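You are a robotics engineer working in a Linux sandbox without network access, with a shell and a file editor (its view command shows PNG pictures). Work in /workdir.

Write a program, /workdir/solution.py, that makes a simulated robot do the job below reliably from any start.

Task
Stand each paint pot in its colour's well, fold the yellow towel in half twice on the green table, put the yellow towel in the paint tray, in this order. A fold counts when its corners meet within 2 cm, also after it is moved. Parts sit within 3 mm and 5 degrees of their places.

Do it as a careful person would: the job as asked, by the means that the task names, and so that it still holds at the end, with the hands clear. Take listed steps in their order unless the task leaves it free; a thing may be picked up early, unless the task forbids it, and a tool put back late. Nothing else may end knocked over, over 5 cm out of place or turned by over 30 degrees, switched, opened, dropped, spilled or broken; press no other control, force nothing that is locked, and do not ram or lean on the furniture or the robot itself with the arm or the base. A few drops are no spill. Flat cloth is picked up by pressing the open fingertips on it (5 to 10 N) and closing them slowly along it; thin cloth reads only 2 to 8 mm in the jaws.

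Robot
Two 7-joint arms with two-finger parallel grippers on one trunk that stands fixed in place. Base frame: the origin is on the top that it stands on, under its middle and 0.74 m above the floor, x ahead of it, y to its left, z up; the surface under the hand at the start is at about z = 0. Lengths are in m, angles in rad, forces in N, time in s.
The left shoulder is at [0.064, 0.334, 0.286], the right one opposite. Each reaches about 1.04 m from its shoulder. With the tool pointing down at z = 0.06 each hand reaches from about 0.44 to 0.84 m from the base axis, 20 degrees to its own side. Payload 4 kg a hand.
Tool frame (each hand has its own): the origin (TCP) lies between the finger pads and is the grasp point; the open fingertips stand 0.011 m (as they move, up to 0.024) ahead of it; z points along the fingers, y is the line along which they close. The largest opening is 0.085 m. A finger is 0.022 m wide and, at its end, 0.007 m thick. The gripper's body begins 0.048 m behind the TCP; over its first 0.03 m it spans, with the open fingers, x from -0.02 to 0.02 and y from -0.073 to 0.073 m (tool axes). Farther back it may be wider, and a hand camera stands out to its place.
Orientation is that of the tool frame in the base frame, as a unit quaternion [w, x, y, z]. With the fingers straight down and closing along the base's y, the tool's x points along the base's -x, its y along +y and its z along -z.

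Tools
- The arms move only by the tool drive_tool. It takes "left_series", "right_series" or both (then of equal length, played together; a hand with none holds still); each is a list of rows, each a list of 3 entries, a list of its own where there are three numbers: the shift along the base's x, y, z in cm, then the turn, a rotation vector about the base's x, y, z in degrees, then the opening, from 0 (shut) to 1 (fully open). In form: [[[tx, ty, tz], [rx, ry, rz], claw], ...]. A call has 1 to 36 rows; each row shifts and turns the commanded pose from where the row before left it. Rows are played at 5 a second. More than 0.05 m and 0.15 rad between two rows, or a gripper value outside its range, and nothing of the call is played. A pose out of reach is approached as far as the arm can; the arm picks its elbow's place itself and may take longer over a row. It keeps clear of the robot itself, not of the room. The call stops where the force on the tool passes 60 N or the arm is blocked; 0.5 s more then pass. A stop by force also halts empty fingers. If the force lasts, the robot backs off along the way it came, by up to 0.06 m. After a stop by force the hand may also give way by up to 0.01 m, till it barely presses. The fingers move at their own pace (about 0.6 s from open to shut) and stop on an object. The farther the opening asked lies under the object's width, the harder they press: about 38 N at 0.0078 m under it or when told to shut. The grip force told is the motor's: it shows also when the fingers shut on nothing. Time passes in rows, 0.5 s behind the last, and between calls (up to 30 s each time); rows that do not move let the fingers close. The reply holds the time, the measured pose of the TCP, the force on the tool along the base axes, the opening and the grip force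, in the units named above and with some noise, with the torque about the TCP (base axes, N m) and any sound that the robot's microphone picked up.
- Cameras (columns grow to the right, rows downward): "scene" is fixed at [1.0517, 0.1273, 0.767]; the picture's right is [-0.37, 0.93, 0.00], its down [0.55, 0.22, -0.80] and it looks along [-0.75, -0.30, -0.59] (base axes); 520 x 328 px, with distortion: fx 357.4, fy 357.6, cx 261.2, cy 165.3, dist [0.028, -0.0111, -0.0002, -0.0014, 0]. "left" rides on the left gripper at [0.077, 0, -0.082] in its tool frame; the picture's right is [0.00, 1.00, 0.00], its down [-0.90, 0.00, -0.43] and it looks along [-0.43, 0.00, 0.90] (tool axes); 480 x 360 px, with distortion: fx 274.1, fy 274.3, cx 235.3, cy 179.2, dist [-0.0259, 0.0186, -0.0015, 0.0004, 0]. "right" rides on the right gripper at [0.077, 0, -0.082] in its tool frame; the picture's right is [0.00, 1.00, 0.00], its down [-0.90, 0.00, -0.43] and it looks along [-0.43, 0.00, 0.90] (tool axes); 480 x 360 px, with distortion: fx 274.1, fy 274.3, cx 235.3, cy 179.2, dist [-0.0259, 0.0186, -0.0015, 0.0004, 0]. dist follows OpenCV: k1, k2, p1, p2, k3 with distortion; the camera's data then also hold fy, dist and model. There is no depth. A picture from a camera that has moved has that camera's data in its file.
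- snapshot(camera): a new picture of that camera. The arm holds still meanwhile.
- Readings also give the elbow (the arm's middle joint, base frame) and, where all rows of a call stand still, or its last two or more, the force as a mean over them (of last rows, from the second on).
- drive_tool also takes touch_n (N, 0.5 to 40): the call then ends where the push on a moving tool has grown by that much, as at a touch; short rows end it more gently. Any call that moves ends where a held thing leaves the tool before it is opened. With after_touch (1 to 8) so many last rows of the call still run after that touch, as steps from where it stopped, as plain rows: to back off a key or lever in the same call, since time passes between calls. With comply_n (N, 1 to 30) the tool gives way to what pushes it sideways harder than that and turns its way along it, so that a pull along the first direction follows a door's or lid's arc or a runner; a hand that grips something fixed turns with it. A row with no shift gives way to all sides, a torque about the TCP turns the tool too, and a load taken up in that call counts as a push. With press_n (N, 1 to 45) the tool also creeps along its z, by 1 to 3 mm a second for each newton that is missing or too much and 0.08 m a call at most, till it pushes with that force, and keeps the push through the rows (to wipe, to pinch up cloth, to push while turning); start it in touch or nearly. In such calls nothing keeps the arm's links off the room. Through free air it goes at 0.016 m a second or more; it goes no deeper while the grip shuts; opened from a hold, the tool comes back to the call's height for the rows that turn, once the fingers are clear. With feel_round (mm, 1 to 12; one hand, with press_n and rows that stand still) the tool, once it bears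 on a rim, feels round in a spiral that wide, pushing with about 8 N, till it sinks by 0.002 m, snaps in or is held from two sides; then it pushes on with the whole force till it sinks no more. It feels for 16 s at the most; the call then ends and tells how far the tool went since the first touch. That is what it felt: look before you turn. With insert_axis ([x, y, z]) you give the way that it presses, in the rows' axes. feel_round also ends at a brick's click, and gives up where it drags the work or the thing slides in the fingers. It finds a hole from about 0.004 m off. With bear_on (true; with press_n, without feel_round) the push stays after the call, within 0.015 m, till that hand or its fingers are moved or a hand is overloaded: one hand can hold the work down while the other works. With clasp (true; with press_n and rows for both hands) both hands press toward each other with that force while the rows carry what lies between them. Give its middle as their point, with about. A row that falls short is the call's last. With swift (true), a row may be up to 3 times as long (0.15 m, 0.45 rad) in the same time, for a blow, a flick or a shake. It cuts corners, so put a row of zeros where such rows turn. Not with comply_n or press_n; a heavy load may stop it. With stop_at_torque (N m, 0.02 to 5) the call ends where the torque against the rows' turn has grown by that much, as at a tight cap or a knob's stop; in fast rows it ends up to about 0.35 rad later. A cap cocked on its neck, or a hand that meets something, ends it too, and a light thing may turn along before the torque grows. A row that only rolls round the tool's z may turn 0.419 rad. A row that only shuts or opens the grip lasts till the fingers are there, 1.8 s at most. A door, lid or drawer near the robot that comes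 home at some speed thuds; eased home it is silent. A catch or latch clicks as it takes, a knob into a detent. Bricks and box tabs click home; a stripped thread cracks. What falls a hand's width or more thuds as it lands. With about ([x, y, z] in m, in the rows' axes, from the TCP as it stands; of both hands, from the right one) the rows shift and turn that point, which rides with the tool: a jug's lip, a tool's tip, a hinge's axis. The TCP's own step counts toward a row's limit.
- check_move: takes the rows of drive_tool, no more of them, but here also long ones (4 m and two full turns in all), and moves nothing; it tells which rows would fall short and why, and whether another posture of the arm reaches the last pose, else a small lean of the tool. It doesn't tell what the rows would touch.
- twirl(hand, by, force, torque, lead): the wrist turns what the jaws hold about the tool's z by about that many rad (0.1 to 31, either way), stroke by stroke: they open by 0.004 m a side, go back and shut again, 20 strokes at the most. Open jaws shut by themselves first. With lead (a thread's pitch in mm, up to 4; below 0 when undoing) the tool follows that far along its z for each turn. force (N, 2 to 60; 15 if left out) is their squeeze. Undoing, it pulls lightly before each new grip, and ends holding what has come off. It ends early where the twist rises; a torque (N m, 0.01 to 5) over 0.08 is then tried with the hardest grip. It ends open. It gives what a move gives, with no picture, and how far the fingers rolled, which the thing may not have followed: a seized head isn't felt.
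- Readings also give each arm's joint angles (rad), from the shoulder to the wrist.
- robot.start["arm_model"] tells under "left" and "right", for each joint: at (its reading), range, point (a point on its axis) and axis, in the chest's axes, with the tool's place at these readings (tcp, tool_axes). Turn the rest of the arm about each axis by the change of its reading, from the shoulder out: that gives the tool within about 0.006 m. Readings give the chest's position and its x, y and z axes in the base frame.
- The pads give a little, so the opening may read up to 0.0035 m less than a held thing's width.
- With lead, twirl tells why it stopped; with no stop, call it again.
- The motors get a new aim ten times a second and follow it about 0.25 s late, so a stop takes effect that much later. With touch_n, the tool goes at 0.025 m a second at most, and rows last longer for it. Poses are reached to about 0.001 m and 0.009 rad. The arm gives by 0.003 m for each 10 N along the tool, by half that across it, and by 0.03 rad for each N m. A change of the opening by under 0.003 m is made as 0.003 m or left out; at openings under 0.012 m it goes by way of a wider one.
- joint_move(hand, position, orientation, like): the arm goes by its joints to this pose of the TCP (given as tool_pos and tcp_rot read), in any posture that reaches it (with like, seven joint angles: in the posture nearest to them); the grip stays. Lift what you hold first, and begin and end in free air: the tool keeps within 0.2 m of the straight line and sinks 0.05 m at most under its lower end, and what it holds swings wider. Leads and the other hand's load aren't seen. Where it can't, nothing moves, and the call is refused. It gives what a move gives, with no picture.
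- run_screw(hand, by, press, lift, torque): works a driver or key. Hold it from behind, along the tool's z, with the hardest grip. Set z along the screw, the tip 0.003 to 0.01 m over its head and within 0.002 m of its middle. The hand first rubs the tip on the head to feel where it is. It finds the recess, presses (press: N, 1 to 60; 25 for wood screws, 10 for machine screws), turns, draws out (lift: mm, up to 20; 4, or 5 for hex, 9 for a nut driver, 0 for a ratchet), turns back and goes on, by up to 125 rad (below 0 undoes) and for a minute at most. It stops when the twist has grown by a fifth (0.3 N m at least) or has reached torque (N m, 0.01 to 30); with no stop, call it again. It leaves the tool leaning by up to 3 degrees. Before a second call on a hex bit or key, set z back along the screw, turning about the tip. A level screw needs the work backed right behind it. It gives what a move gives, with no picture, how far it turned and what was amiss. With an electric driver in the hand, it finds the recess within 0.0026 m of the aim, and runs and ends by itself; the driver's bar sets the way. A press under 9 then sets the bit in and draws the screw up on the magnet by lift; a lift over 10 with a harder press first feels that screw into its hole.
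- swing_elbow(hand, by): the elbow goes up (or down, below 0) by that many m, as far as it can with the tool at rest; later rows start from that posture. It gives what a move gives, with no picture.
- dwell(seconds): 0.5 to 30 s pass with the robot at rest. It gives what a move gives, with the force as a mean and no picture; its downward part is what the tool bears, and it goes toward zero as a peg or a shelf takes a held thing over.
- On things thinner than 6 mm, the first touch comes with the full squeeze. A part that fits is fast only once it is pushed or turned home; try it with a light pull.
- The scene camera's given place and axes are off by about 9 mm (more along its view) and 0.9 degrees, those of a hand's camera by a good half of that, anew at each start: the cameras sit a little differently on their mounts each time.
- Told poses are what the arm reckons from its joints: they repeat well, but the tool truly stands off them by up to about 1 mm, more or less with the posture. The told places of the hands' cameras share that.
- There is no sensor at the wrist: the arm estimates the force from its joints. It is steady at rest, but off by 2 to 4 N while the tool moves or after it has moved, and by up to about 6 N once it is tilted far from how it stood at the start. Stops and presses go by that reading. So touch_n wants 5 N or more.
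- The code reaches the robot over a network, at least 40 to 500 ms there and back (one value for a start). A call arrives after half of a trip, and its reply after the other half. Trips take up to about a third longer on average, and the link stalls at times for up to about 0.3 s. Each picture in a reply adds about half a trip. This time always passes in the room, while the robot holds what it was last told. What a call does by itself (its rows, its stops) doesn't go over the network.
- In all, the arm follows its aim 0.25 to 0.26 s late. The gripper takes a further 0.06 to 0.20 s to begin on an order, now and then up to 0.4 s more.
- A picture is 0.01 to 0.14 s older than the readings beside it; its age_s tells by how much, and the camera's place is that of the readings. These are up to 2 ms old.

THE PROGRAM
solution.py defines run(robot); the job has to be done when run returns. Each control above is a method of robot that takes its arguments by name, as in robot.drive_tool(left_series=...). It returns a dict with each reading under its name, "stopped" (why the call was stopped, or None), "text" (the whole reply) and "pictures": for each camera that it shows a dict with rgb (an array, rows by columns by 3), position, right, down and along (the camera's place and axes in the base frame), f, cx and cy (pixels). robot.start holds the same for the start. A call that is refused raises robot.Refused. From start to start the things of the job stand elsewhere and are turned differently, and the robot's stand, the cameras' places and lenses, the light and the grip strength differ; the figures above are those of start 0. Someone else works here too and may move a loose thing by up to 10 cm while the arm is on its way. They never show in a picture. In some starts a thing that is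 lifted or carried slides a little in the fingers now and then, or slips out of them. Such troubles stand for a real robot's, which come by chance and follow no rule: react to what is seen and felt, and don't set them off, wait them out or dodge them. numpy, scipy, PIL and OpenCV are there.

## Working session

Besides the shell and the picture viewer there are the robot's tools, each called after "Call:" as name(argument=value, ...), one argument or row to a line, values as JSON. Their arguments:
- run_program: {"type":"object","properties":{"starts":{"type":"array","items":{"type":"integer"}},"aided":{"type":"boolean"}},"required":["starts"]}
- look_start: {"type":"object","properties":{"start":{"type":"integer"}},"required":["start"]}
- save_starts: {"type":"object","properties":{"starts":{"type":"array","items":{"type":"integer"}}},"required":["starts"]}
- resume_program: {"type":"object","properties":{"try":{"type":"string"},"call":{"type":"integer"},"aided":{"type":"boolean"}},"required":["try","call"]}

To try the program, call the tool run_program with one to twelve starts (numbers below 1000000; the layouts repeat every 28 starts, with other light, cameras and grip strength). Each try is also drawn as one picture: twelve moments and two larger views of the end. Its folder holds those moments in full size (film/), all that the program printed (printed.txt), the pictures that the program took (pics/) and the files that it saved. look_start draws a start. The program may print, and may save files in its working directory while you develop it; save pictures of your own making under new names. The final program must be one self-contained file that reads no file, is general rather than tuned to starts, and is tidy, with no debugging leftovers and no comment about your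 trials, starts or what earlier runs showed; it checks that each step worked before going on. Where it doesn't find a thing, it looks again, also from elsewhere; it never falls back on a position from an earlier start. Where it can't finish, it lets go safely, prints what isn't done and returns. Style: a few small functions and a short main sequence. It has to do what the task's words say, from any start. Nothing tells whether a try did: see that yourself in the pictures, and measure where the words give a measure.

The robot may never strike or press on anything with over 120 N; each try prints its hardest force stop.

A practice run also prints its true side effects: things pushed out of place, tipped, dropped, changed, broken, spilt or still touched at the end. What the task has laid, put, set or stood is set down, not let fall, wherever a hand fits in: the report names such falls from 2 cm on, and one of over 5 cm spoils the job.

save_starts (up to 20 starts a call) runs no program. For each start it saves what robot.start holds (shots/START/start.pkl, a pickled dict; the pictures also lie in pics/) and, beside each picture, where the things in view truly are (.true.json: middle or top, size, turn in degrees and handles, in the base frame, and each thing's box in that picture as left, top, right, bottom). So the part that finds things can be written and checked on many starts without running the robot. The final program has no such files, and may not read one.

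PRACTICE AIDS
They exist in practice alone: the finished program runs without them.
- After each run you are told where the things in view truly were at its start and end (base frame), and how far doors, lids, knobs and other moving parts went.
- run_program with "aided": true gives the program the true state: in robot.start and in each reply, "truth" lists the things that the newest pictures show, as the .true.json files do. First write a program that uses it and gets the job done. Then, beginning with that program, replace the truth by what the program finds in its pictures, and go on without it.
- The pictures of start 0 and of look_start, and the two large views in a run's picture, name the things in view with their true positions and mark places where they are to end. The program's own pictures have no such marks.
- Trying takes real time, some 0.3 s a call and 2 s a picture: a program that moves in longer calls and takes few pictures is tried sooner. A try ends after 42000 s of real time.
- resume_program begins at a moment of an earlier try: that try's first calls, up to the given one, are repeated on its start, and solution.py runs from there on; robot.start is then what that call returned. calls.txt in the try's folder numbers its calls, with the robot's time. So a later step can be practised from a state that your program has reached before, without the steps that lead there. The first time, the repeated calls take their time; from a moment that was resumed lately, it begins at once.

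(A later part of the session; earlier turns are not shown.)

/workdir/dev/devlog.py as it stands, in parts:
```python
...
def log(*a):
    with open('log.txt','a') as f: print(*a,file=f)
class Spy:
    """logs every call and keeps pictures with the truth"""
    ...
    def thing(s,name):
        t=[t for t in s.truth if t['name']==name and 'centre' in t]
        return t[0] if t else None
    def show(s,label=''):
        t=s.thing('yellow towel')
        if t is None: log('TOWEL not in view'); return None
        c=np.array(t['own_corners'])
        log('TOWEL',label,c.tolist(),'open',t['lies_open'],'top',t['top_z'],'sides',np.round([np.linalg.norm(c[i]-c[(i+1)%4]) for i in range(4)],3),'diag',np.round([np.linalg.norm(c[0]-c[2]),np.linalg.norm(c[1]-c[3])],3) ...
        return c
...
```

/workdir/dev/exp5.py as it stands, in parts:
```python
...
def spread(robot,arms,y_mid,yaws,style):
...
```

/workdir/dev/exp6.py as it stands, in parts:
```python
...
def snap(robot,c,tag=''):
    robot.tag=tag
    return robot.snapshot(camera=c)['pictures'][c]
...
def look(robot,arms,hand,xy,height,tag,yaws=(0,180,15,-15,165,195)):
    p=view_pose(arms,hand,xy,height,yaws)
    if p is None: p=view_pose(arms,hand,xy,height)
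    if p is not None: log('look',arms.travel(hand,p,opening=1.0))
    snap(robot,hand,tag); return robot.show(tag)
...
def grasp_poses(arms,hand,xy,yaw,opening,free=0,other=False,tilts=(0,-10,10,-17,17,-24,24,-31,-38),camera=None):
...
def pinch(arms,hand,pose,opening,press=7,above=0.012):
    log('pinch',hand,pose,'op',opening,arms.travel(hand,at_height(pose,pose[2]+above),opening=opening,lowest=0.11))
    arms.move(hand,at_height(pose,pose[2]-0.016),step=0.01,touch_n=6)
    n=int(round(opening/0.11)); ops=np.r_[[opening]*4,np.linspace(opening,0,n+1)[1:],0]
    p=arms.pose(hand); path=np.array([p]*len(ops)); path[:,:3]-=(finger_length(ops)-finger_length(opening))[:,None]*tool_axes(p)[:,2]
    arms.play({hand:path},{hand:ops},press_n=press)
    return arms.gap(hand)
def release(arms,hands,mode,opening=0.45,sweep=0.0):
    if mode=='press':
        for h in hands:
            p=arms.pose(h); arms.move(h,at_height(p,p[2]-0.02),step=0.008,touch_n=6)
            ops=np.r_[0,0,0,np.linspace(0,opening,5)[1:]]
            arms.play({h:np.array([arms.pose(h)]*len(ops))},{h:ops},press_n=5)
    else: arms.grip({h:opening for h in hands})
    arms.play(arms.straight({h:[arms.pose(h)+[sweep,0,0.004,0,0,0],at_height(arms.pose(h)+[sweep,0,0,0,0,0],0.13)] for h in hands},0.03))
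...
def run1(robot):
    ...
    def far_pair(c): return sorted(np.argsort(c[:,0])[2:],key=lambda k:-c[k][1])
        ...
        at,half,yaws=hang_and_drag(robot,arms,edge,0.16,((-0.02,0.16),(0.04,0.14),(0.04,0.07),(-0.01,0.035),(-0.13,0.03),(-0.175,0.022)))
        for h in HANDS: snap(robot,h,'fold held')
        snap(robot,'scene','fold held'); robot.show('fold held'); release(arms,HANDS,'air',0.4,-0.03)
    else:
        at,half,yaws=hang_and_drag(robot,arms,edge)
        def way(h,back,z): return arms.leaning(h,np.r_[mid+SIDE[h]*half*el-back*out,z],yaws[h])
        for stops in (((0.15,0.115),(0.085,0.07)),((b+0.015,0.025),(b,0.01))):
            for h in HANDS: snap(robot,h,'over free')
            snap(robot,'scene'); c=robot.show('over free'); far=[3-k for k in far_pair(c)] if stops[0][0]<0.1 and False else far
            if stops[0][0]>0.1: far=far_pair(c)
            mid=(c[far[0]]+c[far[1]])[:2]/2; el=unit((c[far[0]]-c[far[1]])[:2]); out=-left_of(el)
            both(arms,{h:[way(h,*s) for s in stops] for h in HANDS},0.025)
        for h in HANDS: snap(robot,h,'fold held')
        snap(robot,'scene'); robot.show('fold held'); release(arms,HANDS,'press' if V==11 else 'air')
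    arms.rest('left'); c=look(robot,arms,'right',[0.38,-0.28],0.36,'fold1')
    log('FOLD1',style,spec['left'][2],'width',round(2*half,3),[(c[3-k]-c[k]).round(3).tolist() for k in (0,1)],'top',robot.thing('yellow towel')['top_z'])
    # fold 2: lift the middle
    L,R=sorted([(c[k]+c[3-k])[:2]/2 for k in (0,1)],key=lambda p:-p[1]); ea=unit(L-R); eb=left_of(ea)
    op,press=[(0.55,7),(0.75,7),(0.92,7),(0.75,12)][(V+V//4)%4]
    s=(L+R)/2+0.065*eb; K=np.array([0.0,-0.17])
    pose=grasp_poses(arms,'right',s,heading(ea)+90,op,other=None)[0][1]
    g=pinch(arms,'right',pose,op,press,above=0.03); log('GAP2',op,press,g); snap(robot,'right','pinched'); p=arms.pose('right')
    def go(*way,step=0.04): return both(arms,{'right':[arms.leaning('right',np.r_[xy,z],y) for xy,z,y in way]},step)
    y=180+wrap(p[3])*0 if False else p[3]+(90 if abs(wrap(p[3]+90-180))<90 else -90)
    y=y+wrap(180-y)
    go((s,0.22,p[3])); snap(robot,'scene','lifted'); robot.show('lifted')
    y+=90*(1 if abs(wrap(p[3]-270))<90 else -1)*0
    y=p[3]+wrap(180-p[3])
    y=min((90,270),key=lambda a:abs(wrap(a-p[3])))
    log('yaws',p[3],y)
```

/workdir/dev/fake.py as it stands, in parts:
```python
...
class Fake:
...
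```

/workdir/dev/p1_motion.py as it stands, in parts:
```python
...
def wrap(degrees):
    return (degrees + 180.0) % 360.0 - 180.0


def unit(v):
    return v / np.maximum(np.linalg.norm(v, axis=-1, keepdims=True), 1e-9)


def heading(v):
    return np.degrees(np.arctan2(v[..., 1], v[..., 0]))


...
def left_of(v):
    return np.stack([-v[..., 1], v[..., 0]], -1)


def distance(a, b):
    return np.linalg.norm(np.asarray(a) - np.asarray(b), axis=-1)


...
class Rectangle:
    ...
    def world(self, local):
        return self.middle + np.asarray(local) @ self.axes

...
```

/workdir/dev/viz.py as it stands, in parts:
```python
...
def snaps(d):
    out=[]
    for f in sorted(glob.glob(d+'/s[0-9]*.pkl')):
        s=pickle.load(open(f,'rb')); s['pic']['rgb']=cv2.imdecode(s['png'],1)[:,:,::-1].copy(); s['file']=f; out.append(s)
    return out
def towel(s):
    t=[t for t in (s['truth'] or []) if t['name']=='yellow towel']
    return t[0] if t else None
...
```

```bash
cd /workdir; ls runs | tail -5; python3 - <<'E'
import sys; sys.path.insert(0,'dev')
from viz import *
import glob
for d in sorted(glob.glob('runs/008*'))[:12]:
    S=snaps(d)
    for s in S:
        if 'laid' in s['tag']:
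            print(d,s['tag'],towel(s)); break
print([t for t in S[0]['truth']])
E
```

```text
008_start295
008_start323
008_start43
008_start71
008_start99
runs/008_start127 laid held {'name': 'yellow towel', 'centre': [0.422, -0.325, 0.214], 'corners': [[0.5, -0.444, 0.096], [0.412, -0.171, 0.134], [0.367, -0.15, 0.321], [0.42, -0.487, 0.308]], 'top_z': 0.341, 'own_corners': [[0.469, -0.479, 0.091], [0.414, -0.182, 0.062], [0.367, -0.15, 0.321], [0.42, -0.487, 0.308]], 'lies_open': 0.15}
runs/008_start15 laid held {'name': 'yellow towel', 'centre': [0.359, -0.333, 0.011], 'corners': [[0.463, -0.467, 0.009], [0.447, -0.131, 0.01], [0.22, -0.202, 0.002], [0.333, -0.479, 0.001]], 'top_z': 0.042, 'own_corners': [[0.3, -0.443, 0.001], [0.255, -0.208, 0.001], [0.447, -0.131, 0.01], [0.446, -0.461, 0.001]], 'lies_open': 0.51}
runs/008_start155 laid held {'name': 'yellow towel', 'centre': [0.379, -0.258, 0.006], 'corners': [[0.516, -0.453, -0.011], [0.499, -0.066, 0.001], [0.219, -0.086, 0.015], [0.276, -0.421, 0.004]], 'top_z': 0.034, 'own_corners': [[0.516, -0.453, -0.011], [0.499, -0.066, 0.001], [0.219, -0.086, 0.015], [0.29, -0.429, 0.001]], 'lies_open': 0.79}
runs/008_start183 laid held {'name': 'yellow towel', 'centre': [0.322, -0.179, 0.066], 'corners': [[0.412, -0.181, 0.052], [0.382, -0.057, 0.074], [0.221, -0.174, 0.042], [0.209, -0.29, 0.002]], 'top_z': 0.161, 'own_corners': [[0.209, -0.29, 0.002], [0.345, -0.227, 0.001], [0.382, -0.057, 0.074], [0.274, -0.123, 0.14]], 'lies_open': 0.23}
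runs/008_start211 laid held {'name': 'yellow towel', 'centre': [0.408, -0.331, 0.227], 'corners': [[0.454, -0.458, 0.107], [0.432, -0.205, 0.145], [0.348, -0.163, 0.293], [0.385, -0.478, 0.346]], 'top_z': 0.349, 'own_corners': [[0.397, -0.479, 0.107], [0.431, -0.222, 0.075], [0.348, -0.163, 0.293], [0.385, -0.478, 0.346]], 'lies_open': 0.17}
runs/008_start239 laid held {'name': 'yellow towel', 'centre': [0.38, -0.249, 0.005], 'corners': [[0.514, -0.424, -0.016], [0.512, -0.057, 0.001], [0.22, -0.068, 0.014], [0.269, -0.419, 0.036]], 'top_z': 0.047, 'own_corners': [[0.511, -0.408, -0.018], [0.512, -0.057, 0.001], [0.22, -0.068, 0.014], [0.278, -0.424, 0.044]], 'lies_open': 0.82}
runs/008_start43 laid held {'name': 'yellow towel', 'centre': [0.438, -0.332, 0.211], 'corners': [[0.488, -0.474, 0.103], [0.457, -0.18, 0.144], [0.364, -0.162, 0.3], [0.426, -0.481, 0.101]], 'top_z': 0.338, 'own_corners': [[0.426, -0.481, 0.101], [0.46, -0.214, 0.044], [0.364, -0.162, 0.3], [0.436, -0.484, 0.298]], 'lies_open': 0.15}
runs/008_start71 laid held {'name': 'yellow towel', 'centre': [0.388, -0.258, 0.003], 'corners': [[0.508, -0.451, -0.037], [0.517, -0.067, -0.007], [0.242, -0.1, 0.009], [0.27, -0.422, 0.029]], 'top_z': 0.04, 'own_corners': [[0.508, -0.451, -0.037], [0.517, -0.067, -0.007], [0.246, -0.131, 0.001], [0.27, -0.422, 0.029]], 'lies_open': 0.81}
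runs/008_start99 laid held {'name': 'yellow towel', 'centre': [0.362, -0.324, 0.011], 'corners': [[0.49, -0.164, 0.018], [0.239, -0.182, 0.001], [0.306, -0.47, 0.008], [0.457, -0.478, 0.001]], 'top_z': 0.043, 'own_corners': [[0.306, -0.47, 0.008], [0.265, -0.208, 0.001], [0.49, -0.164, 0.018], [0.457, -0.478, 0.001]], 'lies_open': 0.51}
[{'name': 'yellow paint pot', 'centre': [0.317, -0.434, 0.024], 'size': [0.034, 0.034, 0.047], 'yaw': 69.0, 'tilt': 0, 'foot_top_z': [0.0, 0.047]}, {'name': 'orange paint pot', 'centre': [0.144, -0.506, 0.024], 'size': [0.034, 0.034, 0.047], 'yaw': 111.0, 'tilt': 0, 'foot_top_z': [0.0, 0.047]}, {'name': 'red paint pot', 'centre': [0.34, -0.521, 0.024], 'size': [0.034, 0.034, 0.047], 'yaw': 62.0, 'tilt': 0, 'foot_top_z': [0.0, 0.047]}, {'name': 'pink paint pot', 'centre': [0.033, -0.429, 0.024], 'size': [0.034, 0.034, 0.047], 'yaw': -97.0, 'tilt': 0, 'foot_top_z': [0.0, 0.047]}, {'name': 'purple paint pot', 'centre': [0.299, -0.651, 0.024], 'size': [0.034, 0.034, 0.047], 'yaw': 166.0, 'tilt': 0, 'foot_top_z': [0.0, 0.047]}, {'name': 'blue paint pot', 'centre': [0.36, -0.582, 0.024], 'size': [0.034, 0.034, 0.047], 'yaw': -98.0, 'tilt': 0, 'foot_top_z': [0.0, 0.047]}, {'name': 'teal paint pot', 'centre': [0.072, -0.574, 0.024], 'size': [0.034, 0.034, 0.047], 'yaw': -1.0, 'tilt': 0, 'foot_top_z': [0.0, 0.047]}, {'name': 'green paint pot', 'centre': [0.194, -0.614, 0.024], 'size': [0.034, 0.034, 0.047], 'yaw': 19.0, 'tilt': 0, 'foot_top_z': [0.0, 0.047]}, {'name': 'black paint pot', 'centre': [0.112, -0.651, 0.024], 'size': [0.034, 0.034, 0.047], 'yaw': 96.0, 'tilt': 0, 'foot_top_z': [0.0, 0.047]}, {'name': 'yellow towel', 'centre': [0.251, -0.197, 0.02], 'corners': [[0.351, -0.167, 0.018], [0.268, -0.056, 0.001], [0.119, -0.221, 0.009], [0.212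, -0.323, 0.001]], 'top_z': 0.072, 'own_corners': [[0.212, -0.323, 0.001], [0.312, -0.217, 0.001], [0.255, -0.065, 0.001], [0.129, -0.248, 0.001]], 'lies_open': 0.29}, {'name': 'green table', 'top': [0.151, -0.2, 0.0], 'size': [1.18, 0.68], 'yaw': -90.0}, {'name': 'paint tray', 'top': [0.286, 0.135, 0.005], 'size': [0.21, 0.338], 'yaw': 90.0}]
```

```bash
cd /workdir; python3 - <<'E'
s=open('dev/exp6.py').read()
s=s.replace("; far=[3-k for k in far_pair(c)] if stops[0][0]<0.1 and False else far\n","\n")
i=s.index("    y=180+wrap(p[3])*0")
s=s[:i]+'''    def spread(c): return round(max(distance(a,b) for a in c for b in c),4)
    y=min((90,270),key=lambda a:abs(wrap(a-p[3])))
    go((s,0.22,p[3])); snap(robot,'scene','lifted'); robot.show('lifted')
    X=lambda u: edge.world([u,0.05])
    log('f2',go((X(-0.05),0.23,y),(X(0.04),0.21,y),(X(0.04),0.07,y),(X(-0.01),0.035,y),(X(-0.15),0.03,y),(X(-0.225),0.025,y)))
    snap(robot,'scene','fold2 held'); robot.show('fold2 held'); release(arms,['right'],'air',0.4,-0.035)
    c=look(robot,arms,'right',X(-0.12),0.3,'fold2'); t=robot.thing('yellow towel')
    log('FOLD2',op,press,g,'spread',spread(c),(c-c.mean(0)).round(3).tolist(),'top',t['top_z'],t['corners'])
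    # carry
    near=np.array(sorted(t['corners'],key=lambda q:q[0])[:2])[:,:2]; e=near.mean(0); inward=unit(left_of(near[0]-near[1])); inward*=np.sign(inward[0])
    inset,op=[(0.01,0.7),(0.03,0.55),(0.02,0.9)][V%3]
    pose=grasp_poses(arms,'right',e+inset*inward,heading(inward)+90,op,other=None)[0][1]
    g=pinch(arms,'right',pose,op,7,above=0.035); log('GAP3',inset,op,g); snap(robot,'right','pinched'); p=arms.pose('right'); y=p[3]
    go((e+0.05*inward,0.10,y),(e+0.1*inward,0.27,y)); snap(robot,'scene','carry lifted'); robot.show('carry lifted')
    y=min((90,270),key=lambda a:abs(wrap(a-p[3])))
    log('carry',go(([0.51,0.135],0.27,y),([0.50,0.135],0.10,y),([0.43,0.135],0.06,y),([0.3,0.135],0.045,y),([0.19,0.135],0.035,y)))
    snap(robot,'scene','tray held'); robot.show('tray held'); release(arms,['right'],'air',0.4,-0.02)
    c=look(robot,arms,'right',[0.3,0.13],0.3,'tray'); t=robot.thing('yellow towel')
    log('CARRY',inset,op,g,'spread',spread(c),(c-c.mean(0)).round(3).tolist(),'top',t['top_z'],t['corners'])
'''
open('dev/exp6.py','w').write(s)
E
cat dev/p1_motion.py dev/devlog.py dev/exp6.py > solution.py
cat > dev/fake6.py <<'E'
import sys; sys.path.insert(0,'/workdir/dev')
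from fake import *
flat=[[0.2,-0.48,0],[0.2,-0.08,0],[0.5,-0.08,0],[0.5,-0.48,0]]
class F6(Fake):
    def snapshot(s,camera):
        t=[t for t in s.truth if t['name']=='yellow towel'][0]
        s.k=getattr(s,'k',0)+1
        if s.r['clock']>95: t['own_corners']=flat; t['corners']=[[0.27,-0.3,0],[0.27,-0.15,0],[0.47,-0.15,0],[0.47,-0.3,0]]
        if s.m._tag() in('fold1',): t['own_corners']=[[0.48,-0.48,0],[0.48,-0.08,0],[0.48,-0.08,0],[0.48,-0.48,0]]
        return dict(stopped=None,pictures=s.start['pictures'],truth=s.truth)
    def drive_tool(s,**kw):
        if kw.get('touch_n')==8:
            kw={k:v[:1] for k,v in kw.items() if 'series' in k}
            d=np.linalg.norm(np.array(s.r['left_tool_pos'])-s.r['right_tool_pos']); 
            kw['left_series']=[[[0,(0.34-d)*50/4,0],[0,0,0],0]]*4; kw['right_series']=[[[0,-(0.34-d)*50/4,0],[0,0,0],0]]*4
            r=Fake.drive_tool(s,**kw); return dict(r,stopped='touch',left_force=[0,-8,0],right_force=[0,8,0])
        return dict(Fake.drive_tool(s,**kw),stopped=None)
for n in sys.argv[1:]:
    d=f'/tmp/fake_start{n}'; os.system(f'rm -rf {d}; mkdir -p {d}'); os.chdir(d)
    spec=importlib.util.spec_from_file_location('sol','/workdir/solution.py');mod=importlib.util.module_from_spec(spec);spec.loader.exec_module(mod)
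    f=F6(int(n)%28,mod); spy=mod.Spy(f); mod._tag=lambda:spy.tag
    try: mod.run1(spy)
    except mod.GiveUp as e: print('giveup',e)
    print(n,'clock',f.r['clock']); os.system('grep -E "TIGHT|FOLD|CARRY|no clear" log.txt')
E
python3 dev/fake6.py 15 43 71 239 267 295 323 2>&1 | cut -c1-200
```

```text
FOLD1 mid 0.5 width 0.334 [[0.0, 0.0, 0.0], [0.0, 0.0, 0.0]] top 0.072
FOLD2 0.55 7 0.0024 spread 0.5 [[-0.15, -0.2, 0.0], [-0.15, 0.2, 0.0], [0.15, 0.2, 0.0], [0.15, -0.2, 0.0]] top 0.072 [[0.27, -0.3, 0], [0.27, -0.15, 0], [0.47, -0.15, 0], [0.47, -0.3, 0]]
CARRY 0.01 0.7 0.0024 spread 0.5 [[-0.15, -0.2, 0.0], [-0.15, 0.2, 0.0], [0.15, 0.2, 0.0], [0.15, -0.2, 0.0]] top 0.072 [[0.27, -0.3, 0], [0.27, -0.15, 0], [0.47, -0.15, 0], [0.47, -0.3, 0]]
FOLD1 deep 0.5 width 0.334 [[0.0, 0.0, 0.0], [0.0, 0.0, 0.0]] top 0.072
FOLD2 0.75 7 0.0024 spread 0.5 [[-0.15, -0.2, 0.0], [-0.15, 0.2, 0.0], [0.15, 0.2, 0.0], [0.15, -0.2, 0.0]] top 0.072 [[0.27, -0.3, 0], [0.27, -0.15, 0], [0.47, -0.15, 0], [0.47, -0.3, 0]]
CARRY 0.03 0.55 0.0024 spread 0.5 [[-0.15, -0.2, 0.0], [-0.15, 0.2, 0.0], [0.15, 0.2, 0.0], [0.15, -0.2, 0.0]] top 0.072 [[0.27, -0.3, 0], [0.27, -0.15, 0], [0.47, -0.15, 0], [0.47, -0.3, 0]]
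FOLD1 mid 0.7 width 0.334 [[0.0, 0.0, 0.0], [0.0, 0.0, 0.0]] top 0.072
FOLD2 0.92 7 0.0024 spread 0.5 [[-0.15, -0.2, 0.0], [-0.15, 0.2, 0.0], [0.15, 0.2, 0.0], [0.15, -0.2, 0.0]] top 0.072 [[0.27, -0.3, 0], [0.27, -0.15, 0], [0.47, -0.15, 0], [0.47, -0.3, 0]]
CARRY 0.02 0.9 0.0024 spread 0.5 [[-0.15, -0.2, 0.0], [-0.15, 0.2, 0.0], [0.15, 0.2, 0.0], [0.15, -0.2, 0.0]] top 0.072 [[0.27, -0.3, 0], [0.27, -0.15, 0], [0.47, -0.15, 0], [0.47, -0.3, 0]]
FOLD1 diag 0.45 width 0.334 [[0.0, 0.0, 0.0], [0.0, 0.0, 0.0]] top 0.072
FOLD2 0.92 7 0.0024 spread 0.5 [[-0.15, -0.2, 0.0], [-0.15, 0.2, 0.0], [0.15, 0.2, 0.0], [0.15, -0.2, 0.0]] top 0.072 [[0.27, -0.3, 0], [0.27, -0.15, 0], [0.47, -0.15, 0], [0.47, -0.3, 0]]
CARRY 0.02 0.9 0.0024 spread 0.5 [[-0.15, -0.2, 0.0], [-0.15, 0.2, 0.0], [0.15, 0.2, 0.0], [0.15, -0.2, 0.0]] top 0.072 [[0.27, -0.3, 0], [0.27, -0.15, 0], [0.47, -0.15, 0], [0.47, -0.3, 0]]
FOLD1 long 0.45 width 0.334 [[0.0, 0.0, 0.0], [0.0, 0.0, 0.0]] top 0.072
FOLD2 0.75 12 0.0024 spread 0.5 [[-0.15, -0.2, 0.0], [-0.15, 0.2, 0.0], [0.15, 0.2, 0.0], [0.15, -0.2, 0.0]] top 0.072 [[0.27, -0.3, 0], [0.27, -0.15, 0], [0.47, -0.15, 0], [0.47, -0.3, 0]]
CARRY 0.01 0.7 0.0024 spread 0.5 [[-0.15, -0.2, 0.0], [-0.15, 0.2, 0.0], [0.15, 0.2, 0.0], [0.15, -0.2, 0.0]] top 0.072 [[0.27, -0.3, 0], [0.27, -0.15, 0], [0.47, -0.15, 0], [0.47, -0.3, 0]]
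FOLD1 short 0.45 width 0.334 [[0.0, 0.0, 0.0], [0.0, 0.0, 0.0]] top 0.072
FOLD2 0.55 7 0.0024 spread 0.5 [[-0.15, -0.2, 0.0], [-0.15, 0.2, 0.0], [0.15, 0.2, 0.0], [0.15, -0.2, 0.0]] top 0.072 [[0.27, -0.3, 0], [0.27, -0.15, 0], [0.47, -0.15, 0], [0.47, -0.3, 0]]
CARRY 0.03 0.55 0.0024 spread 0.5 [[-0.15, -0.2, 0.0], [-0.15, 0.2, 0.0], [0.15, 0.2, 0.0], [0.15, -0.2, 0.0]] top 0.072 [[0.27, -0.3, 0], [0.27, -0.15, 0], [0.47, -0.15, 0], [0.47, -0.3, 0]]
FOLD1 diag 0.45 width 0.334 [[0.0, 0.0, 0.0], [0.0, 0.0, 0.0]] top 0.072
FOLD2 0.75 7 0.0024 spread 0.5 [[-0.15, -0.2, 0.0], [-0.15, 0.2, 0.0], [0.15, 0.2, 0.0], [0.15, -0.2, 0.0]] top 0.072 [[0.27, -0.3, 0], [0.27, -0.15, 0], [0.47, -0.15, 0], [0.47, -0.3, 0]]
CARRY 0.02 0.9 0.0024 spread 0.5 [[-0.15, -0.2, 0.0], [-0.15, 0.2, 0.0], [0.15, 0.2, 0.0], [0.15, -0.2, 0.0]] top 0.072 [[0.27, -0.3, 0], [0.27, -0.15, 0], [0.47, -0.15, 0], [0.47, -0.3, 0]]
15 clock 180.0999999999998
43 clock 180.69999999999982
71 clock 181.4999999999998
239 clock 185.89999999999978
267 clock 186.0999999999998
295 clock 186.29999999999978
323 clock 191.59999999999977
```

Call:
run_program(
  starts=[15,43,71,99,127,155,183,211,239,267,295,323],
  aided=true,
)

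```text
start 15: the program ran to its end; ended at 324 s after 133 calls; force stops 0; side effects: tea towel on the floor; picture: runs/009_start15/film.png
truly, at the start (base frame, m): yellow paint pot middle [0.317, -0.434, 0.024], turned 69.0 degrees; orange paint pot middle [0.144, -0.506, 0.024], turned 111.0 degrees; red paint pot middle [0.34, -0.521, 0.024], turned 62.0 degrees; pink paint pot middle [0.033, -0.429, 0.024], turned -97.0 degrees; purple paint pot middle [0.299, -0.651, 0.024], turned 166.0 degrees; blue paint pot middle [0.36, -0.582, 0.024], turned -98.0 degrees; teal paint pot middle [0.072, -0.574, 0.024], turned -1.0 degrees; green paint pot middle [0.194, -0.614, 0.024], turned 19.0 degrees; black paint pot middle [0.112, -0.651, 0.024], turned 96.0 degrees; yellow towel middle [0.251, -0.197, 0.02], its own corners [[0.212, -0.323, 0.001], [0.312, -0.217, 0.001], [0.255, -0.065, 0.001], [0.129, -0.248, 0.001]], 29% lying open; green table top [0.151, -0.2, 0.0], turned -90.0 degrees; paint tray top [0.286, 0.135, 0.005], turned 90.0 degrees; paint tray middle [0.286, 0.11, 0.013], turned 90.0 degrees; folded orange shirt middle [0.279, -1.07, 0.031], turned 91.0 degrees; folded orange shirt middle [0.276, -1.074, 0.01], turned 89.0 degrees
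truly, at the end (base frame, m): yellow paint pot middle [0.439, -0.681, 0.024], turned 68.0 degrees; orange paint pot middle [0.144, -0.506, 0.024], turned 111.0 degrees; red paint pot middle [0.37, -0.73, 0.024], turned 77.0 degrees; pink paint pot middle [0.033, -0.429, 0.024], turned -97.0 degrees; purple paint pot middle [0.299, -0.651, 0.024], turned 166.0 degrees; blue paint pot middle [0.36, -0.582, 0.024], turned -98.0 degrees; teal paint pot middle [0.072, -0.574, 0.024], turned -1.0 degrees; green paint pot middle [0.194, -0.614, 0.024], turned 19.0 degrees; black paint pot middle [0.112, -0.651, 0.024], turned 96.0 degrees; yellow towel middle [0.523, -0.176, -0.727], its own corners [[0.418, -0.2, -0.738], [0.479, -0.062, -0.736], [0.514, -0.119, -0.726], [0.64, -0.316, -0.736]], 33% lying open; green table top [0.151, -0.2, 0.0], turned -90.0 degrees; paint tray top [0.286, 0.135, 0.005], turned 90.0 degrees; paint tray middle [0.286, 0.11, 0.013], turned 90.0 degrees

start 43: the program ran to its end; ended at 140 s after 55 calls; force stops 0; side effects: none; picture: runs/009_start43/film.png
truly, at the start (base frame, m): yellow paint pot middle [0.317, -0.434, 0.024], turned 69.0 degrees; orange paint pot middle [0.144, -0.506, 0.024], turned 111.0 degrees; red paint pot middle [0.34, -0.521, 0.024], turned 62.0 degrees; pink paint pot middle [0.033, -0.429, 0.024], turned -97.0 degrees; purple paint pot middle [0.299, -0.651, 0.024], turned 166.0 degrees; blue paint pot middle [0.36, -0.582, 0.024], turned -98.0 degrees; teal paint pot middle [0.072, -0.574, 0.024], turned -1.0 degrees; green paint pot middle [0.194, -0.614, 0.024], turned 19.0 degrees; black paint pot middle [0.112, -0.651, 0.024], turned 96.0 degrees; yellow towel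 middle [0.251, -0.197, 0.02], its own corners [[0.212, -0.323, 0.001], [0.312, -0.217, 0.001], [0.255, -0.065, 0.001], [0.129, -0.248, 0.001]], 29% lying open; green table top [0.151, -0.2, 0.0], turned -90.0 degrees; paint tray top [0.286, 0.135, 0.005], turned 90.0 degrees; paint tray middle [0.286, 0.11, 0.013], turned 90.0 degrees
truly, at the end (base frame, m): yellow paint pot middle [0.441, -0.68, 0.024], turned 68.0 degrees; orange paint pot middle [0.144, -0.506, 0.024], turned 111.0 degrees; red paint pot middle [0.37, -0.73, 0.024], turned 77.0 degrees; pink paint pot middle [0.033, -0.429, 0.024], turned -97.0 degrees; purple paint pot middle [0.299, -0.651, 0.024], turned 166.0 degrees; blue paint pot middle [0.36, -0.582, 0.024], turned -98.0 degrees; teal paint pot middle [0.072, -0.574, 0.024], turned -1.0 degrees; green paint pot middle [0.194, -0.614, 0.024], turned 19.0 degrees; black paint pot middle [0.112, -0.651, 0.024], turned 96.0 degrees; yellow towel middle [0.31, -0.495, 0.013], its own corners [[0.412, -0.498, 0.003], [0.336, -0.463, 0.032], [0.309, -0.406, 0.001], [0.481, -0.479, 0.001]], 31% lying open; green table top [0.151, -0.2, 0.0], turned -90.0 degrees; paint tray top [0.285, 0.146, 0.005], turned 88.0 degrees
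no pair

start 71: the program ran to its end; ended at 96 s after 36 calls; force stops 0; side effects: tea towel on the floor; picture: runs/009_start71/film.png
truly, at the start (base frame, m): yellow paint pot middle [0.317, -0.434, 0.024], turned 69.0 degrees; orange paint pot middle [0.144, -0.506, 0.024], turned 111.0 degrees; red paint pot middle [0.34, -0.521, 0.024], turned 62.0 degrees; pink paint pot middle [0.033, -0.429, 0.024], turned -97.0 degrees; purple paint pot middle [0.299, -0.651, 0.024], turned 166.0 degrees; blue paint pot middle [0.36, -0.582, 0.024], turned -98.0 degrees; teal paint pot middle [0.072, -0.574, 0.024], turned -1.0 degrees; green paint pot middle [0.194, -0.614, 0.024], turned 19.0 degrees; black paint pot middle [0.112, -0.651, 0.024], turned 96.0 degrees; yellow towel middle [0.251, -0.197, 0.02], its own corners [[0.212, -0.323, 0.001], [0.312, -0.217, 0.001], [0.255, -0.065, 0.001], [0.129, -0.248, 0.001]], 29% lying open; green table top [0.151, -0.2, 0.0], turned -90.0 degrees; paint tray top [0.286, 0.135, 0.005], turned 90.0 degrees; paint tray middle [0.286, 0.11, 0.013], turned 90.0 degrees
truly, at the end (base frame, m): yellow paint pot middle [0.439, -0.681, 0.024], turned 69.0 degrees; orange paint pot middle [0.144, -0.506, 0.024], turned 111.0 degrees; red paint pot middle [0.371, -0.731, 0.024], turned 78.0 degrees; pink paint pot middle [0.033, -0.429, 0.024], turned -97.0 degrees; purple paint pot middle [0.299, -0.651, 0.024], turned 166.0 degrees; blue paint pot middle [0.36, -0.582, 0.024], turned -98.0 degrees; teal paint pot middle [0.072, -0.574, 0.024], turned -1.0 degrees; green paint pot middle [0.194, -0.614, 0.024], turned 19.0 degrees; black paint pot middle [0.112, -0.651, 0.024], turned 96.0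 degrees; yellow towel middle [0.521, -0.338, -0.723], its own corners [[0.424, -0.332, -0.712], [0.542, -0.444, -0.735], [0.516, -0.186, -0.729], [0.615, -0.254, -0.738]], 21% lying open; green table top [0.151, -0.2, 0.0], turned -90.0 degrees; paint tray top [0.286, 0.135, 0.005], turned 90.0 degrees
no pair

start 99: the program ran to its end; ended at 158 s after 61 calls; force stops 0; side effects: none; picture: runs/009_start99/film.png
truly, at the start (base frame, m): yellow paint pot middle [0.317, -0.434, 0.024], turned 69.0 degrees; orange paint pot middle [0.144, -0.506, 0.024], turned 111.0 degrees; red paint pot middle [0.34, -0.521, 0.024], turned 62.0 degrees; pink paint pot middle [0.033, -0.429, 0.024], turned -97.0 degrees; purple paint pot middle [0.299, -0.651, 0.024], turned 166.0 degrees; blue paint pot middle [0.36, -0.582, 0.024], turned -98.0 degrees; teal paint pot middle [0.072, -0.574, 0.024], turned -1.0 degrees; green paint pot middle [0.194, -0.614, 0.024], turned 19.0 degrees; black paint pot middle [0.112, -0.651, 0.024], turned 96.0 degrees; yellow towel middle [0.251, -0.197, 0.02], its own corners [[0.212, -0.323, 0.001], [0.312, -0.217, 0.001], [0.255, -0.065, 0.001], [0.129, -0.248, 0.001]], 29% lying open; green table top [0.151, -0.2, 0.0], turned -90.0 degrees; paint tray top [0.286, 0.135, 0.005], turned 90.0 degrees; paint tray middle [0.286, 0.11, 0.013], turned 90.0 degrees
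truly, at the end (base frame, m): yellow paint pot middle [0.441, -0.681, 0.024], turned 68.0 degrees; orange paint pot middle [0.144, -0.506, 0.024], turned 111.0 degrees; red paint pot middle [0.371, -0.732, 0.024], turned 80.0 degrees; pink paint pot middle [0.033, -0.429, 0.024], turned -97.0 degrees; purple paint pot middle [0.299, -0.651, 0.024], turned 166.0 degrees; blue paint pot middle [0.36, -0.582, 0.024], turned -98.0 degrees; teal paint pot middle [0.072, -0.574, 0.024], turned -1.0 degrees; green paint pot middle [0.194, -0.614, 0.024], turned 19.0 degrees; black paint pot middle [0.112, -0.651, 0.024], turned 96.0 degrees; yellow towel middle [0.265, -0.314, 0.009], its own corners [[0.238, -0.378, 0.01], [0.242, -0.164, 0.022], [0.38, -0.154, 0.012], [0.373, -0.404, 0.01]], 45% lying open; green table top [0.151, -0.2, 0.0], turned -90.0 degrees; paint tray top [0.286, 0.135, 0.005], turned 90.0 degrees
no pair

start 127: the program ran to its end; ended at 99 s after 36 calls; force stops 0; side effects: none; picture: runs/009_start127/film.png
truly, at the start (base frame, m): yellow paint pot middle [0.317, -0.434, 0.024], turned 69.0 degrees; orange paint pot middle [0.144, -0.506, 0.024], turned 111.0 degrees; red paint pot middle [0.34, -0.521, 0.024], turned 62.0 degrees; pink paint pot middle [0.033, -0.429, 0.024], turned -97.0 degrees; purple paint pot middle [0.299, -0.651, 0.024], turned 166.0 degrees; blue paint pot middle [0.36, -0.582, 0.024], turned -98.0 degrees; teal paint pot middle [0.072, -0.574, 0.024], turned -1.0 degrees; green paint pot middle [0.194, -0.614, 0.024], turned 19.0 degrees; black paint pot middle [0.112, -0.651, 0.024], turned 96.0 degrees; yellow towel middle [0.251, -0.197, 0.02], its own corners [[0.212,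 -0.323, 0.001], [0.312, -0.217, 0.001], [0.255, -0.065, 0.001], [0.129, -0.248, 0.001]], 29% lying open; green table top [0.151, -0.2, 0.0], turned -90.0 degrees; paint tray top [0.286, 0.135, 0.005], turned 90.0 degrees; paint tray middle [0.286, 0.11, 0.013], turned 90.0 degrees; folded orange shirt middle [0.279, -1.07, 0.031], turned 91.0 degrees; folded orange shirt middle [0.276, -1.074, 0.01], turned 89.0 degrees
truly, at the end (base frame, m): yellow paint pot middle [0.44, -0.681, 0.024], turned 68.0 degrees; orange paint pot middle [0.144, -0.506, 0.024], turned 111.0 degrees; red paint pot middle [0.37, -0.731, 0.024], turned 78.0 degrees; pink paint pot middle [0.033, -0.429, 0.024], turned -97.0 degrees; purple paint pot middle [0.299, -0.651, 0.024], turned 166.0 degrees; blue paint pot middle [0.36, -0.582, 0.024], turned -98.0 degrees; teal paint pot middle [0.072, -0.574, 0.024], turned -1.0 degrees; green paint pot middle [0.194, -0.614, 0.024], turned 19.0 degrees; black paint pot middle [0.112, -0.651, 0.024], turned 96.0 degrees; yellow towel middle [0.278, -0.267, 0.011], its own corners [[0.329, -0.33, 0.003], [0.455, -0.169, 0.001], [0.17, -0.147, 0.002], [0.212, -0.414, 0.001]], 41% lying open; green table top [0.151, -0.2, 0.0], turned -90.0 degrees; paint tray top [0.286, 0.135, 0.005], turned 90.0 degrees; paint tray middle [0.286, 0.11, 0.013], turned 90.0 degrees
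no pair

start 155: the program ran to its end; ended at 155 s after 58 calls; force stops 0; side effects: none; picture: runs/009_start155/film.png
truly, at the start (base frame, m): yellow paint pot middle [0.317, -0.434, 0.024], turned 69.0 degrees; orange paint pot middle [0.144, -0.506, 0.024], turned 111.0 degrees; red paint pot middle [0.341, -0.521, 0.024], turned 62.0 degrees; pink paint pot middle [0.033, -0.429, 0.024], turned -97.0 degrees; purple paint pot middle [0.299, -0.651, 0.024], turned 166.0 degrees; blue paint pot middle [0.36, -0.582, 0.024], turned -98.0 degrees; teal paint pot middle [0.072, -0.574, 0.024], turned -1.0 degrees; green paint pot middle [0.194, -0.613, 0.024], turned 19.0 degrees; black paint pot middle [0.112, -0.651, 0.024], turned 96.0 degrees; yellow towel middle [0.251, -0.197, 0.02], its own corners [[0.213, -0.323, 0.001], [0.312, -0.217, 0.001], [0.255, -0.065, 0.001], [0.13, -0.248, 0.001]], 29% lying open; paint tray top [0.286, 0.135, 0.005], turned 90.0 degrees; paint tray middle [0.286, 0.11, 0.013], turned 90.0 degrees
truly, at the end (base frame, m): yellow paint pot middle [0.354, -0.442, 0.017], turned 81.0 degrees; orange paint pot middle [0.144, -0.506, 0.024], turned 111.0 degrees; red paint pot middle [0.368, -0.732, 0.024], turned 79.0 degrees; pink paint pot middle [0.033, -0.429, 0.024], turned -97.0 degrees; purple paint pot middle [0.299, -0.651, 0.024], turned 166.0 degrees; blue paint pot middle [0.36, -0.582, 0.024], turned -98.0 degrees; teal paint pot middle [0.072, -0.574, 0.024], turned -1.0 degrees; green paint pot middle [0.194, -0.613, 0.024], turned 19.0 degrees; black paint pot middle [0.112, -0.651, 0.024], turned 96.0 degrees; yellow towel middle [0.335, -0.097, 0.011], its own corners [[0.367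, -0.021, 0.001], [0.225, -0.012, 0.035], [0.402, -0.076, 0.036], [0.292, -0.227, 0.001]], 29% lying open; green table top [0.151, -0.2, 0.0], turned -90.0 degrees; paint tray top [0.286, 0.146, 0.005], turned 88.0 degrees
no pair

start 183: the program ran to its end; ended at 113 s after 38 calls; force stops 0; side effects: none; picture: runs/009_start183/film.png
truly, at the start (base frame, m): yellow paint pot middle [0.317, -0.434, 0.024], turned 69.0 degrees; orange paint pot middle [0.144, -0.506, 0.024], turned 111.0 degrees; red paint pot middle [0.34, -0.521, 0.024], turned 62.0 degrees; pink paint pot middle [0.033, -0.429, 0.024], turned -97.0 degrees; purple paint pot middle [0.299, -0.651, 0.024], turned 166.0 degrees; blue paint pot middle [0.36, -0.582, 0.024], turned -98.0 degrees; teal paint pot middle [0.072, -0.574, 0.024], turned -1.0 degrees; green paint pot middle [0.194, -0.614, 0.024], turned 19.0 degrees; black paint pot middle [0.112, -0.651, 0.024], turned 96.0 degrees; yellow towel middle [0.251, -0.197, 0.02], its own corners [[0.212, -0.323, 0.001], [0.312, -0.217, 0.001], [0.255, -0.065, 0.001], [0.129, -0.248, 0.001]], 29% lying open; green table top [0.151, -0.2, 0.0], turned -90.0 degrees; paint tray top [0.286, 0.135, 0.005], turned 90.0 degrees; paint tray middle [0.286, 0.11, 0.013], turned 90.0 degrees; folded orange shirt middle [0.279, -1.07, 0.031], turned 91.0 degrees; folded orange shirt middle [0.276, -1.074, 0.01], turned 89.0 degrees
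truly, at the end (base frame, m): yellow paint pot middle [0.44, -0.681, 0.024], turned 68.0 degrees; orange paint pot middle [0.144, -0.506, 0.024], turned 111.0 degrees; red paint pot middle [0.371, -0.731, 0.024], turned 78.0 degrees; pink paint pot middle [0.033, -0.429, 0.024], turned -97.0 degrees; purple paint pot middle [0.299, -0.651, 0.024], turned 166.0 degrees; blue paint pot middle [0.36, -0.582, 0.024], turned -98.0 degrees; teal paint pot middle [0.072, -0.574, 0.024], turned -1.0 degrees; green paint pot middle [0.194, -0.614, 0.024], turned 19.0 degrees; black paint pot middle [0.112, -0.651, 0.024], turned 96.0 degrees; yellow towel middle [0.401, -0.042, 0.008], its own corners [[0.529, -0.006, -0.121], [0.458, -0.119, 0.001], [0.172, -0.061, 0.007], [0.493, 0.037, 0.012]], 34% lying open; green table top [0.151, -0.2, 0.0], turned -90.0 degrees; paint tray top [0.286, 0.135, 0.005], turned 90.0 degrees
no pair

start 211: the program ran to its end; ended at 159 s after 62 calls; force stops 0; side effects: none; picture: runs/009_start211/film.png
truly, at the start (base frame, m): yellow paint pot middle [0.317, -0.434, 0.024], turned 69.0 degrees; orange paint pot middle [0.144, -0.506, 0.024], turned 111.0 degrees; red paint pot middle [0.34, -0.521, 0.024], turned 62.0 degrees; pink paint pot middle [0.033, -0.429, 0.024], turned -97.0 degrees; purple paint pot middle [0.299, -0.651, 0.024], turned 166.0 degrees; blue paint pot middle [0.36, -0.582, 0.024], turned -98.0 degrees; teal paint pot middle [0.072, -0.574, 0.024], turned -1.0 degrees; green paint pot middle [0.194, -0.614, 0.024], turned 19.0 degrees; black paint pot middle [0.112, -0.651, 0.024], turned 96.0 degrees; yellow towel middle [0.251, -0.197, 0.02], its own corners [[0.212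, -0.323, 0.001], [0.312, -0.217, 0.001], [0.255, -0.065, 0.001], [0.129, -0.248, 0.001]], 29% lying open; green table top [0.151, -0.2, 0.0], turned -90.0 degrees; paint tray top [0.286, 0.135, 0.005], turned 90.0 degrees; folded orange shirt middle [0.279, -1.07, 0.031], turned 91.0 degrees; folded orange shirt middle [0.276, -1.074, 0.01], turned 89.0 degrees; paint tray middle [0.286, 0.11, 0.013], turned 90.0 degrees
truly, at the end (base frame, m): yellow paint pot middle [0.441, -0.68, 0.024], turned 68.0 degrees; orange paint pot middle [0.144, -0.506, 0.024], turned 111.0 degrees; red paint pot middle [0.371, -0.73, 0.024], turned 77.0 degrees; pink paint pot middle [0.033, -0.429, 0.024], turned -97.0 degrees; purple paint pot middle [0.299, -0.651, 0.024], turned 166.0 degrees; blue paint pot middle [0.36, -0.582, 0.024], turned -98.0 degrees; teal paint pot middle [0.072, -0.574, 0.024], turned -1.0 degrees; green paint pot middle [0.194, -0.614, 0.024], turned 19.0 degrees; black paint pot middle [0.112, -0.651, 0.024], turned 96.0 degrees; yellow towel middle [0.368, -0.094, 0.017], its own corners [[0.427, -0.027, 0.003], [0.255, 0.001, 0.037], [0.447, 0.022, 0.039], [0.326, -0.189, 0.012]], 32% lying open; green table top [0.151, -0.2, 0.0], turned -90.0 degrees; paint tray top [0.286, 0.135, 0.005], turned 90.0 degrees
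no pair

start 239: the program ran to its end; ended at 88 s after 39 calls; force stops 0; side effects: none; picture: runs/009_start239/film.png
truly, at the start (base frame, m): yellow paint pot middle [0.317, -0.434, 0.024], turned 69.0 degrees; orange paint pot middle [0.144, -0.506, 0.024], turned 111.0 degrees; red paint pot middle [0.341, -0.521, 0.024], turned 62.0 degrees; pink paint pot middle [0.033, -0.429, 0.024], turned -97.0 degrees; purple paint pot middle [0.299, -0.651, 0.024], turned 166.0 degrees; blue paint pot middle [0.36, -0.582, 0.024], turned -98.0 degrees; teal paint pot middle [0.072, -0.574, 0.024], turned -1.0 degrees; green paint pot middle [0.194, -0.613, 0.024], turned 19.0 degrees; black paint pot middle [0.112, -0.651, 0.024], turned 96.0 degrees; yellow towel middle [0.251, -0.197, 0.02], its own corners [[0.213, -0.323, 0.001], [0.312, -0.217, 0.001], [0.255, -0.065, 0.001], [0.13, -0.248, 0.001]], 29% lying open; paint tray top [0.286, 0.135, 0.005], turned 90.0 degrees; paint tray middle [0.286, 0.11, 0.013], turned 90.0 degrees
truly, at the end (base frame, m): yellow paint pot middle [0.44, -0.68, 0.024], turned 64.0 degrees; orange paint pot middle [0.144, -0.506, 0.024], turned 111.0 degrees; red paint pot middle [0.369, -0.729, 0.024], turned 78.0 degrees; pink paint pot middle [0.033, -0.429, 0.024], turned -97.0 degrees; purple paint pot middle [0.299, -0.651, 0.024], turned 166.0 degrees; blue paint pot middle [0.36, -0.582, 0.024], turned -98.0 degrees; teal paint pot middle [0.072, -0.574, 0.024], turned -1.0 degrees; green paint pot middle [0.194, -0.613, 0.024], turned 19.0 degrees; black paint pot middle [0.112, -0.651, 0.024], turned 96.0 degrees; yellow towel middle [0.291, -0.255, 0.01], its own corners [[0.328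, -0.317, 0.003], [0.475, -0.19, 0.001], [0.196, -0.17, 0.001], [0.286, -0.372, 0.001]], 41% lying open; green table top [0.151, -0.2, 0.0], turned -90.0 degrees; paint tray top [0.286, 0.135, 0.005], turned 90.0 degrees; paint tray middle [0.286, 0.11, 0.013], turned 90.0 degrees
no pair

start 267: the program ran to its end; ended at 171 s after 57 calls; force stops 0; side effects: none; picture: runs/009_start267/film.png
truly, at the start (base frame, m): yellow paint pot middle [0.317, -0.434, 0.024], turned 69.0 degrees; orange paint pot middle [0.144, -0.506, 0.024], turned 111.0 degrees; red paint pot middle [0.34, -0.521, 0.024], turned 62.0 degrees; pink paint pot middle [0.033, -0.429, 0.024], turned -97.0 degrees; purple paint pot middle [0.299, -0.651, 0.024], turned 166.0 degrees; blue paint pot middle [0.36, -0.582, 0.024], turned -98.0 degrees; teal paint pot middle [0.072, -0.574, 0.024], turned -1.0 degrees; green paint pot middle [0.194, -0.614, 0.024], turned 19.0 degrees; black paint pot middle [0.112, -0.651, 0.024], turned 96.0 degrees; yellow towel middle [0.251, -0.197, 0.02], its own corners [[0.212, -0.323, 0.001], [0.312, -0.217, 0.001], [0.255, -0.065, 0.001], [0.129, -0.248, 0.001]], 29% lying open; green table top [0.151, -0.2, 0.0], turned -90.0 degrees; paint tray top [0.286, 0.135, 0.005], turned 90.0 degrees; paint tray middle [0.286, 0.11, 0.013], turned 90.0 degrees; folded orange shirt middle [0.279, -1.07, 0.031], turned 91.0 degrees; folded orange shirt middle [0.276, -1.074, 0.01], turned 89.0 degrees
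truly, at the end (base frame, m): yellow paint pot middle [0.44, -0.68, 0.024], turned 68.0 degrees; orange paint pot middle [0.144, -0.506, 0.024], turned 111.0 degrees; red paint pot middle [0.37, -0.73, 0.024], turned 77.0 degrees; pink paint pot middle [0.033, -0.429, 0.024], turned -97.0 degrees; purple paint pot middle [0.299, -0.651, 0.024], turned 166.0 degrees; blue paint pot middle [0.36, -0.582, 0.024], turned -98.0 degrees; teal paint pot middle [0.072, -0.574, 0.024], turned -1.0 degrees; green paint pot middle [0.194, -0.614, 0.024], turned 19.0 degrees; black paint pot middle [0.112, -0.651, 0.024], turned 96.0 degrees; yellow towel middle [0.326, -0.513, 0.012], its own corners [[0.433, -0.545, 0.003], [0.299, -0.435, 0.009], [0.261, -0.544, 0.001], [0.525, -0.542, -0.006]], 35% lying open; green table top [0.151, -0.2, 0.0], turned -90.0 degrees; paint tray top [0.285, 0.144, 0.005], turned 88.0 degrees
no pair

start 295: the program ran to its end; ended at 262 s after 113 calls; force stops 0; side effects: none; picture: runs/009_start295/film.png
truly, at the start (base frame, m): yellow paint pot middle [0.317, -0.434, 0.024], turned 69.0 degrees; orange paint pot middle [0.144, -0.506, 0.024], turned 111.0 degrees; red paint pot middle [0.34, -0.521, 0.024], turned 62.0 degrees; pink paint pot middle [0.033, -0.429, 0.024], turned -97.0 degrees; purple paint pot middle [0.299, -0.651, 0.024], turned 166.0 degrees; blue paint pot middle [0.36, -0.582, 0.024], turned -98.0 degrees; teal paint pot middle [0.072, -0.574, 0.024], turned -1.0 degrees; green paint pot middle [0.194, -0.614, 0.024], turned 19.0 degrees; black paint pot middle [0.112, -0.651, 0.024], turned 96.0 degrees; yellow towel middle [0.251, -0.197, 0.02], its own corners [[0.212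, -0.323, 0.001], [0.312, -0.217, 0.001], [0.255, -0.065, 0.001], [0.129, -0.248, 0.001]], 29% lying open; paint tray top [0.286, 0.135, 0.005], turned 90.0 degrees; paint tray middle [0.286, 0.11, 0.013], turned 90.0 degrees; folded orange shirt middle [0.279, -1.07, 0.031], turned 91.0 degrees; folded orange shirt middle [0.276, -1.074, 0.01], turned 89.0 degrees
truly, at the end (base frame, m): yellow paint pot middle [0.441, -0.68, 0.024], turned 68.0 degrees; orange paint pot middle [0.144, -0.506, 0.024], turned 111.0 degrees; red paint pot middle [0.37, -0.731, 0.024], turned 77.0 degrees; pink paint pot middle [0.033, -0.429, 0.024], turned -97.0 degrees; purple paint pot middle [0.299, -0.651, 0.024], turned 166.0 degrees; blue paint pot middle [0.429, -0.604, 0.024], turned -98.0 degrees; teal paint pot middle [0.072, -0.574, 0.024], turned -1.0 degrees; green paint pot middle [0.194, -0.614, 0.024], turned 19.0 degrees; black paint pot middle [0.112, -0.651, 0.024], turned 96.0 degrees; yellow towel middle [0.262, 0.148, 0.011], its own corners [[0.388, 0.112, 0.006], [0.353, 0.099, 0.017], [0.343, 0.114, 0.013], [0.368, 0.098, 0.006]], 27% lying open; green table top [0.151, -0.2, 0.0], turned -90.0 degrees; paint tray top [0.286, 0.135, 0.005], turned 90.0 degrees; paint tray middle [0.286, 0.11, 0.013], turned 90.0 degrees

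start 323: the program ran to its end; ended at 110 s after 36 calls; force stops 0; side effects: none; picture: runs/009_start323/film.png
truly, at the start (base frame, m): yellow paint pot middle [0.317, -0.434, 0.024], turned 69.0 degrees; orange paint pot middle [0.144, -0.506, 0.024], turned 111.0 degrees; red paint pot middle [0.34, -0.521, 0.024], turned 62.0 degrees; pink paint pot middle [0.033, -0.429, 0.024], turned -97.0 degrees; purple paint pot middle [0.299, -0.651, 0.024], turned 166.0 degrees; blue paint pot middle [0.36, -0.582, 0.024], turned -98.0 degrees; teal paint pot middle [0.072, -0.574, 0.024], turned -1.0 degrees; green paint pot middle [0.194, -0.614, 0.024], turned 19.0 degrees; black paint pot middle [0.112, -0.651, 0.024], turned 96.0 degrees; yellow towel middle [0.251, -0.197, 0.02], its own corners [[0.212, -0.323, 0.001], [0.312, -0.217, 0.001], [0.255, -0.065, 0.001], [0.129, -0.248, 0.001]], 29% lying open; green table top [0.151, -0.2, 0.0], turned -90.0 degrees; paint tray top [0.286, 0.135, 0.005], turned 90.0 degrees; paint tray middle [0.286, 0.11, 0.013], turned 90.0 degrees
truly, at the end (base frame, m): yellow paint pot middle [0.441, -0.681, 0.024], turned 64.0 degrees; orange paint pot middle [0.144, -0.506, 0.024], turned 111.0 degrees; red paint pot middle [0.37, -0.732, 0.024], turned 80.0 degrees; pink paint pot middle [0.033, -0.429, 0.024], turned -97.0 degrees; purple paint pot middle [0.299, -0.651, 0.024], turned 166.0 degrees; blue paint pot middle [0.36, -0.582, 0.024], turned -98.0 degrees; teal paint pot middle [0.072, -0.574, 0.024], turned -1.0 degrees; green paint pot middle [0.194, -0.614, 0.024], turned 19.0 degrees; black paint pot middle [0.112, -0.651, 0.024], turned 96.0 degrees; yellow towel middle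 [0.279, -0.271, 0.009], its own corners [[0.312, -0.266, 0.001], [0.457, -0.186, 0.005], [0.167, -0.154, 0.008], [0.227, -0.398, 0.001]], 46% lying open; green table top [0.151, -0.2, 0.0], turned -90.0 degrees; paint tray top [0.286, 0.135, 0.005], turned 90.0 degrees
no pair
```

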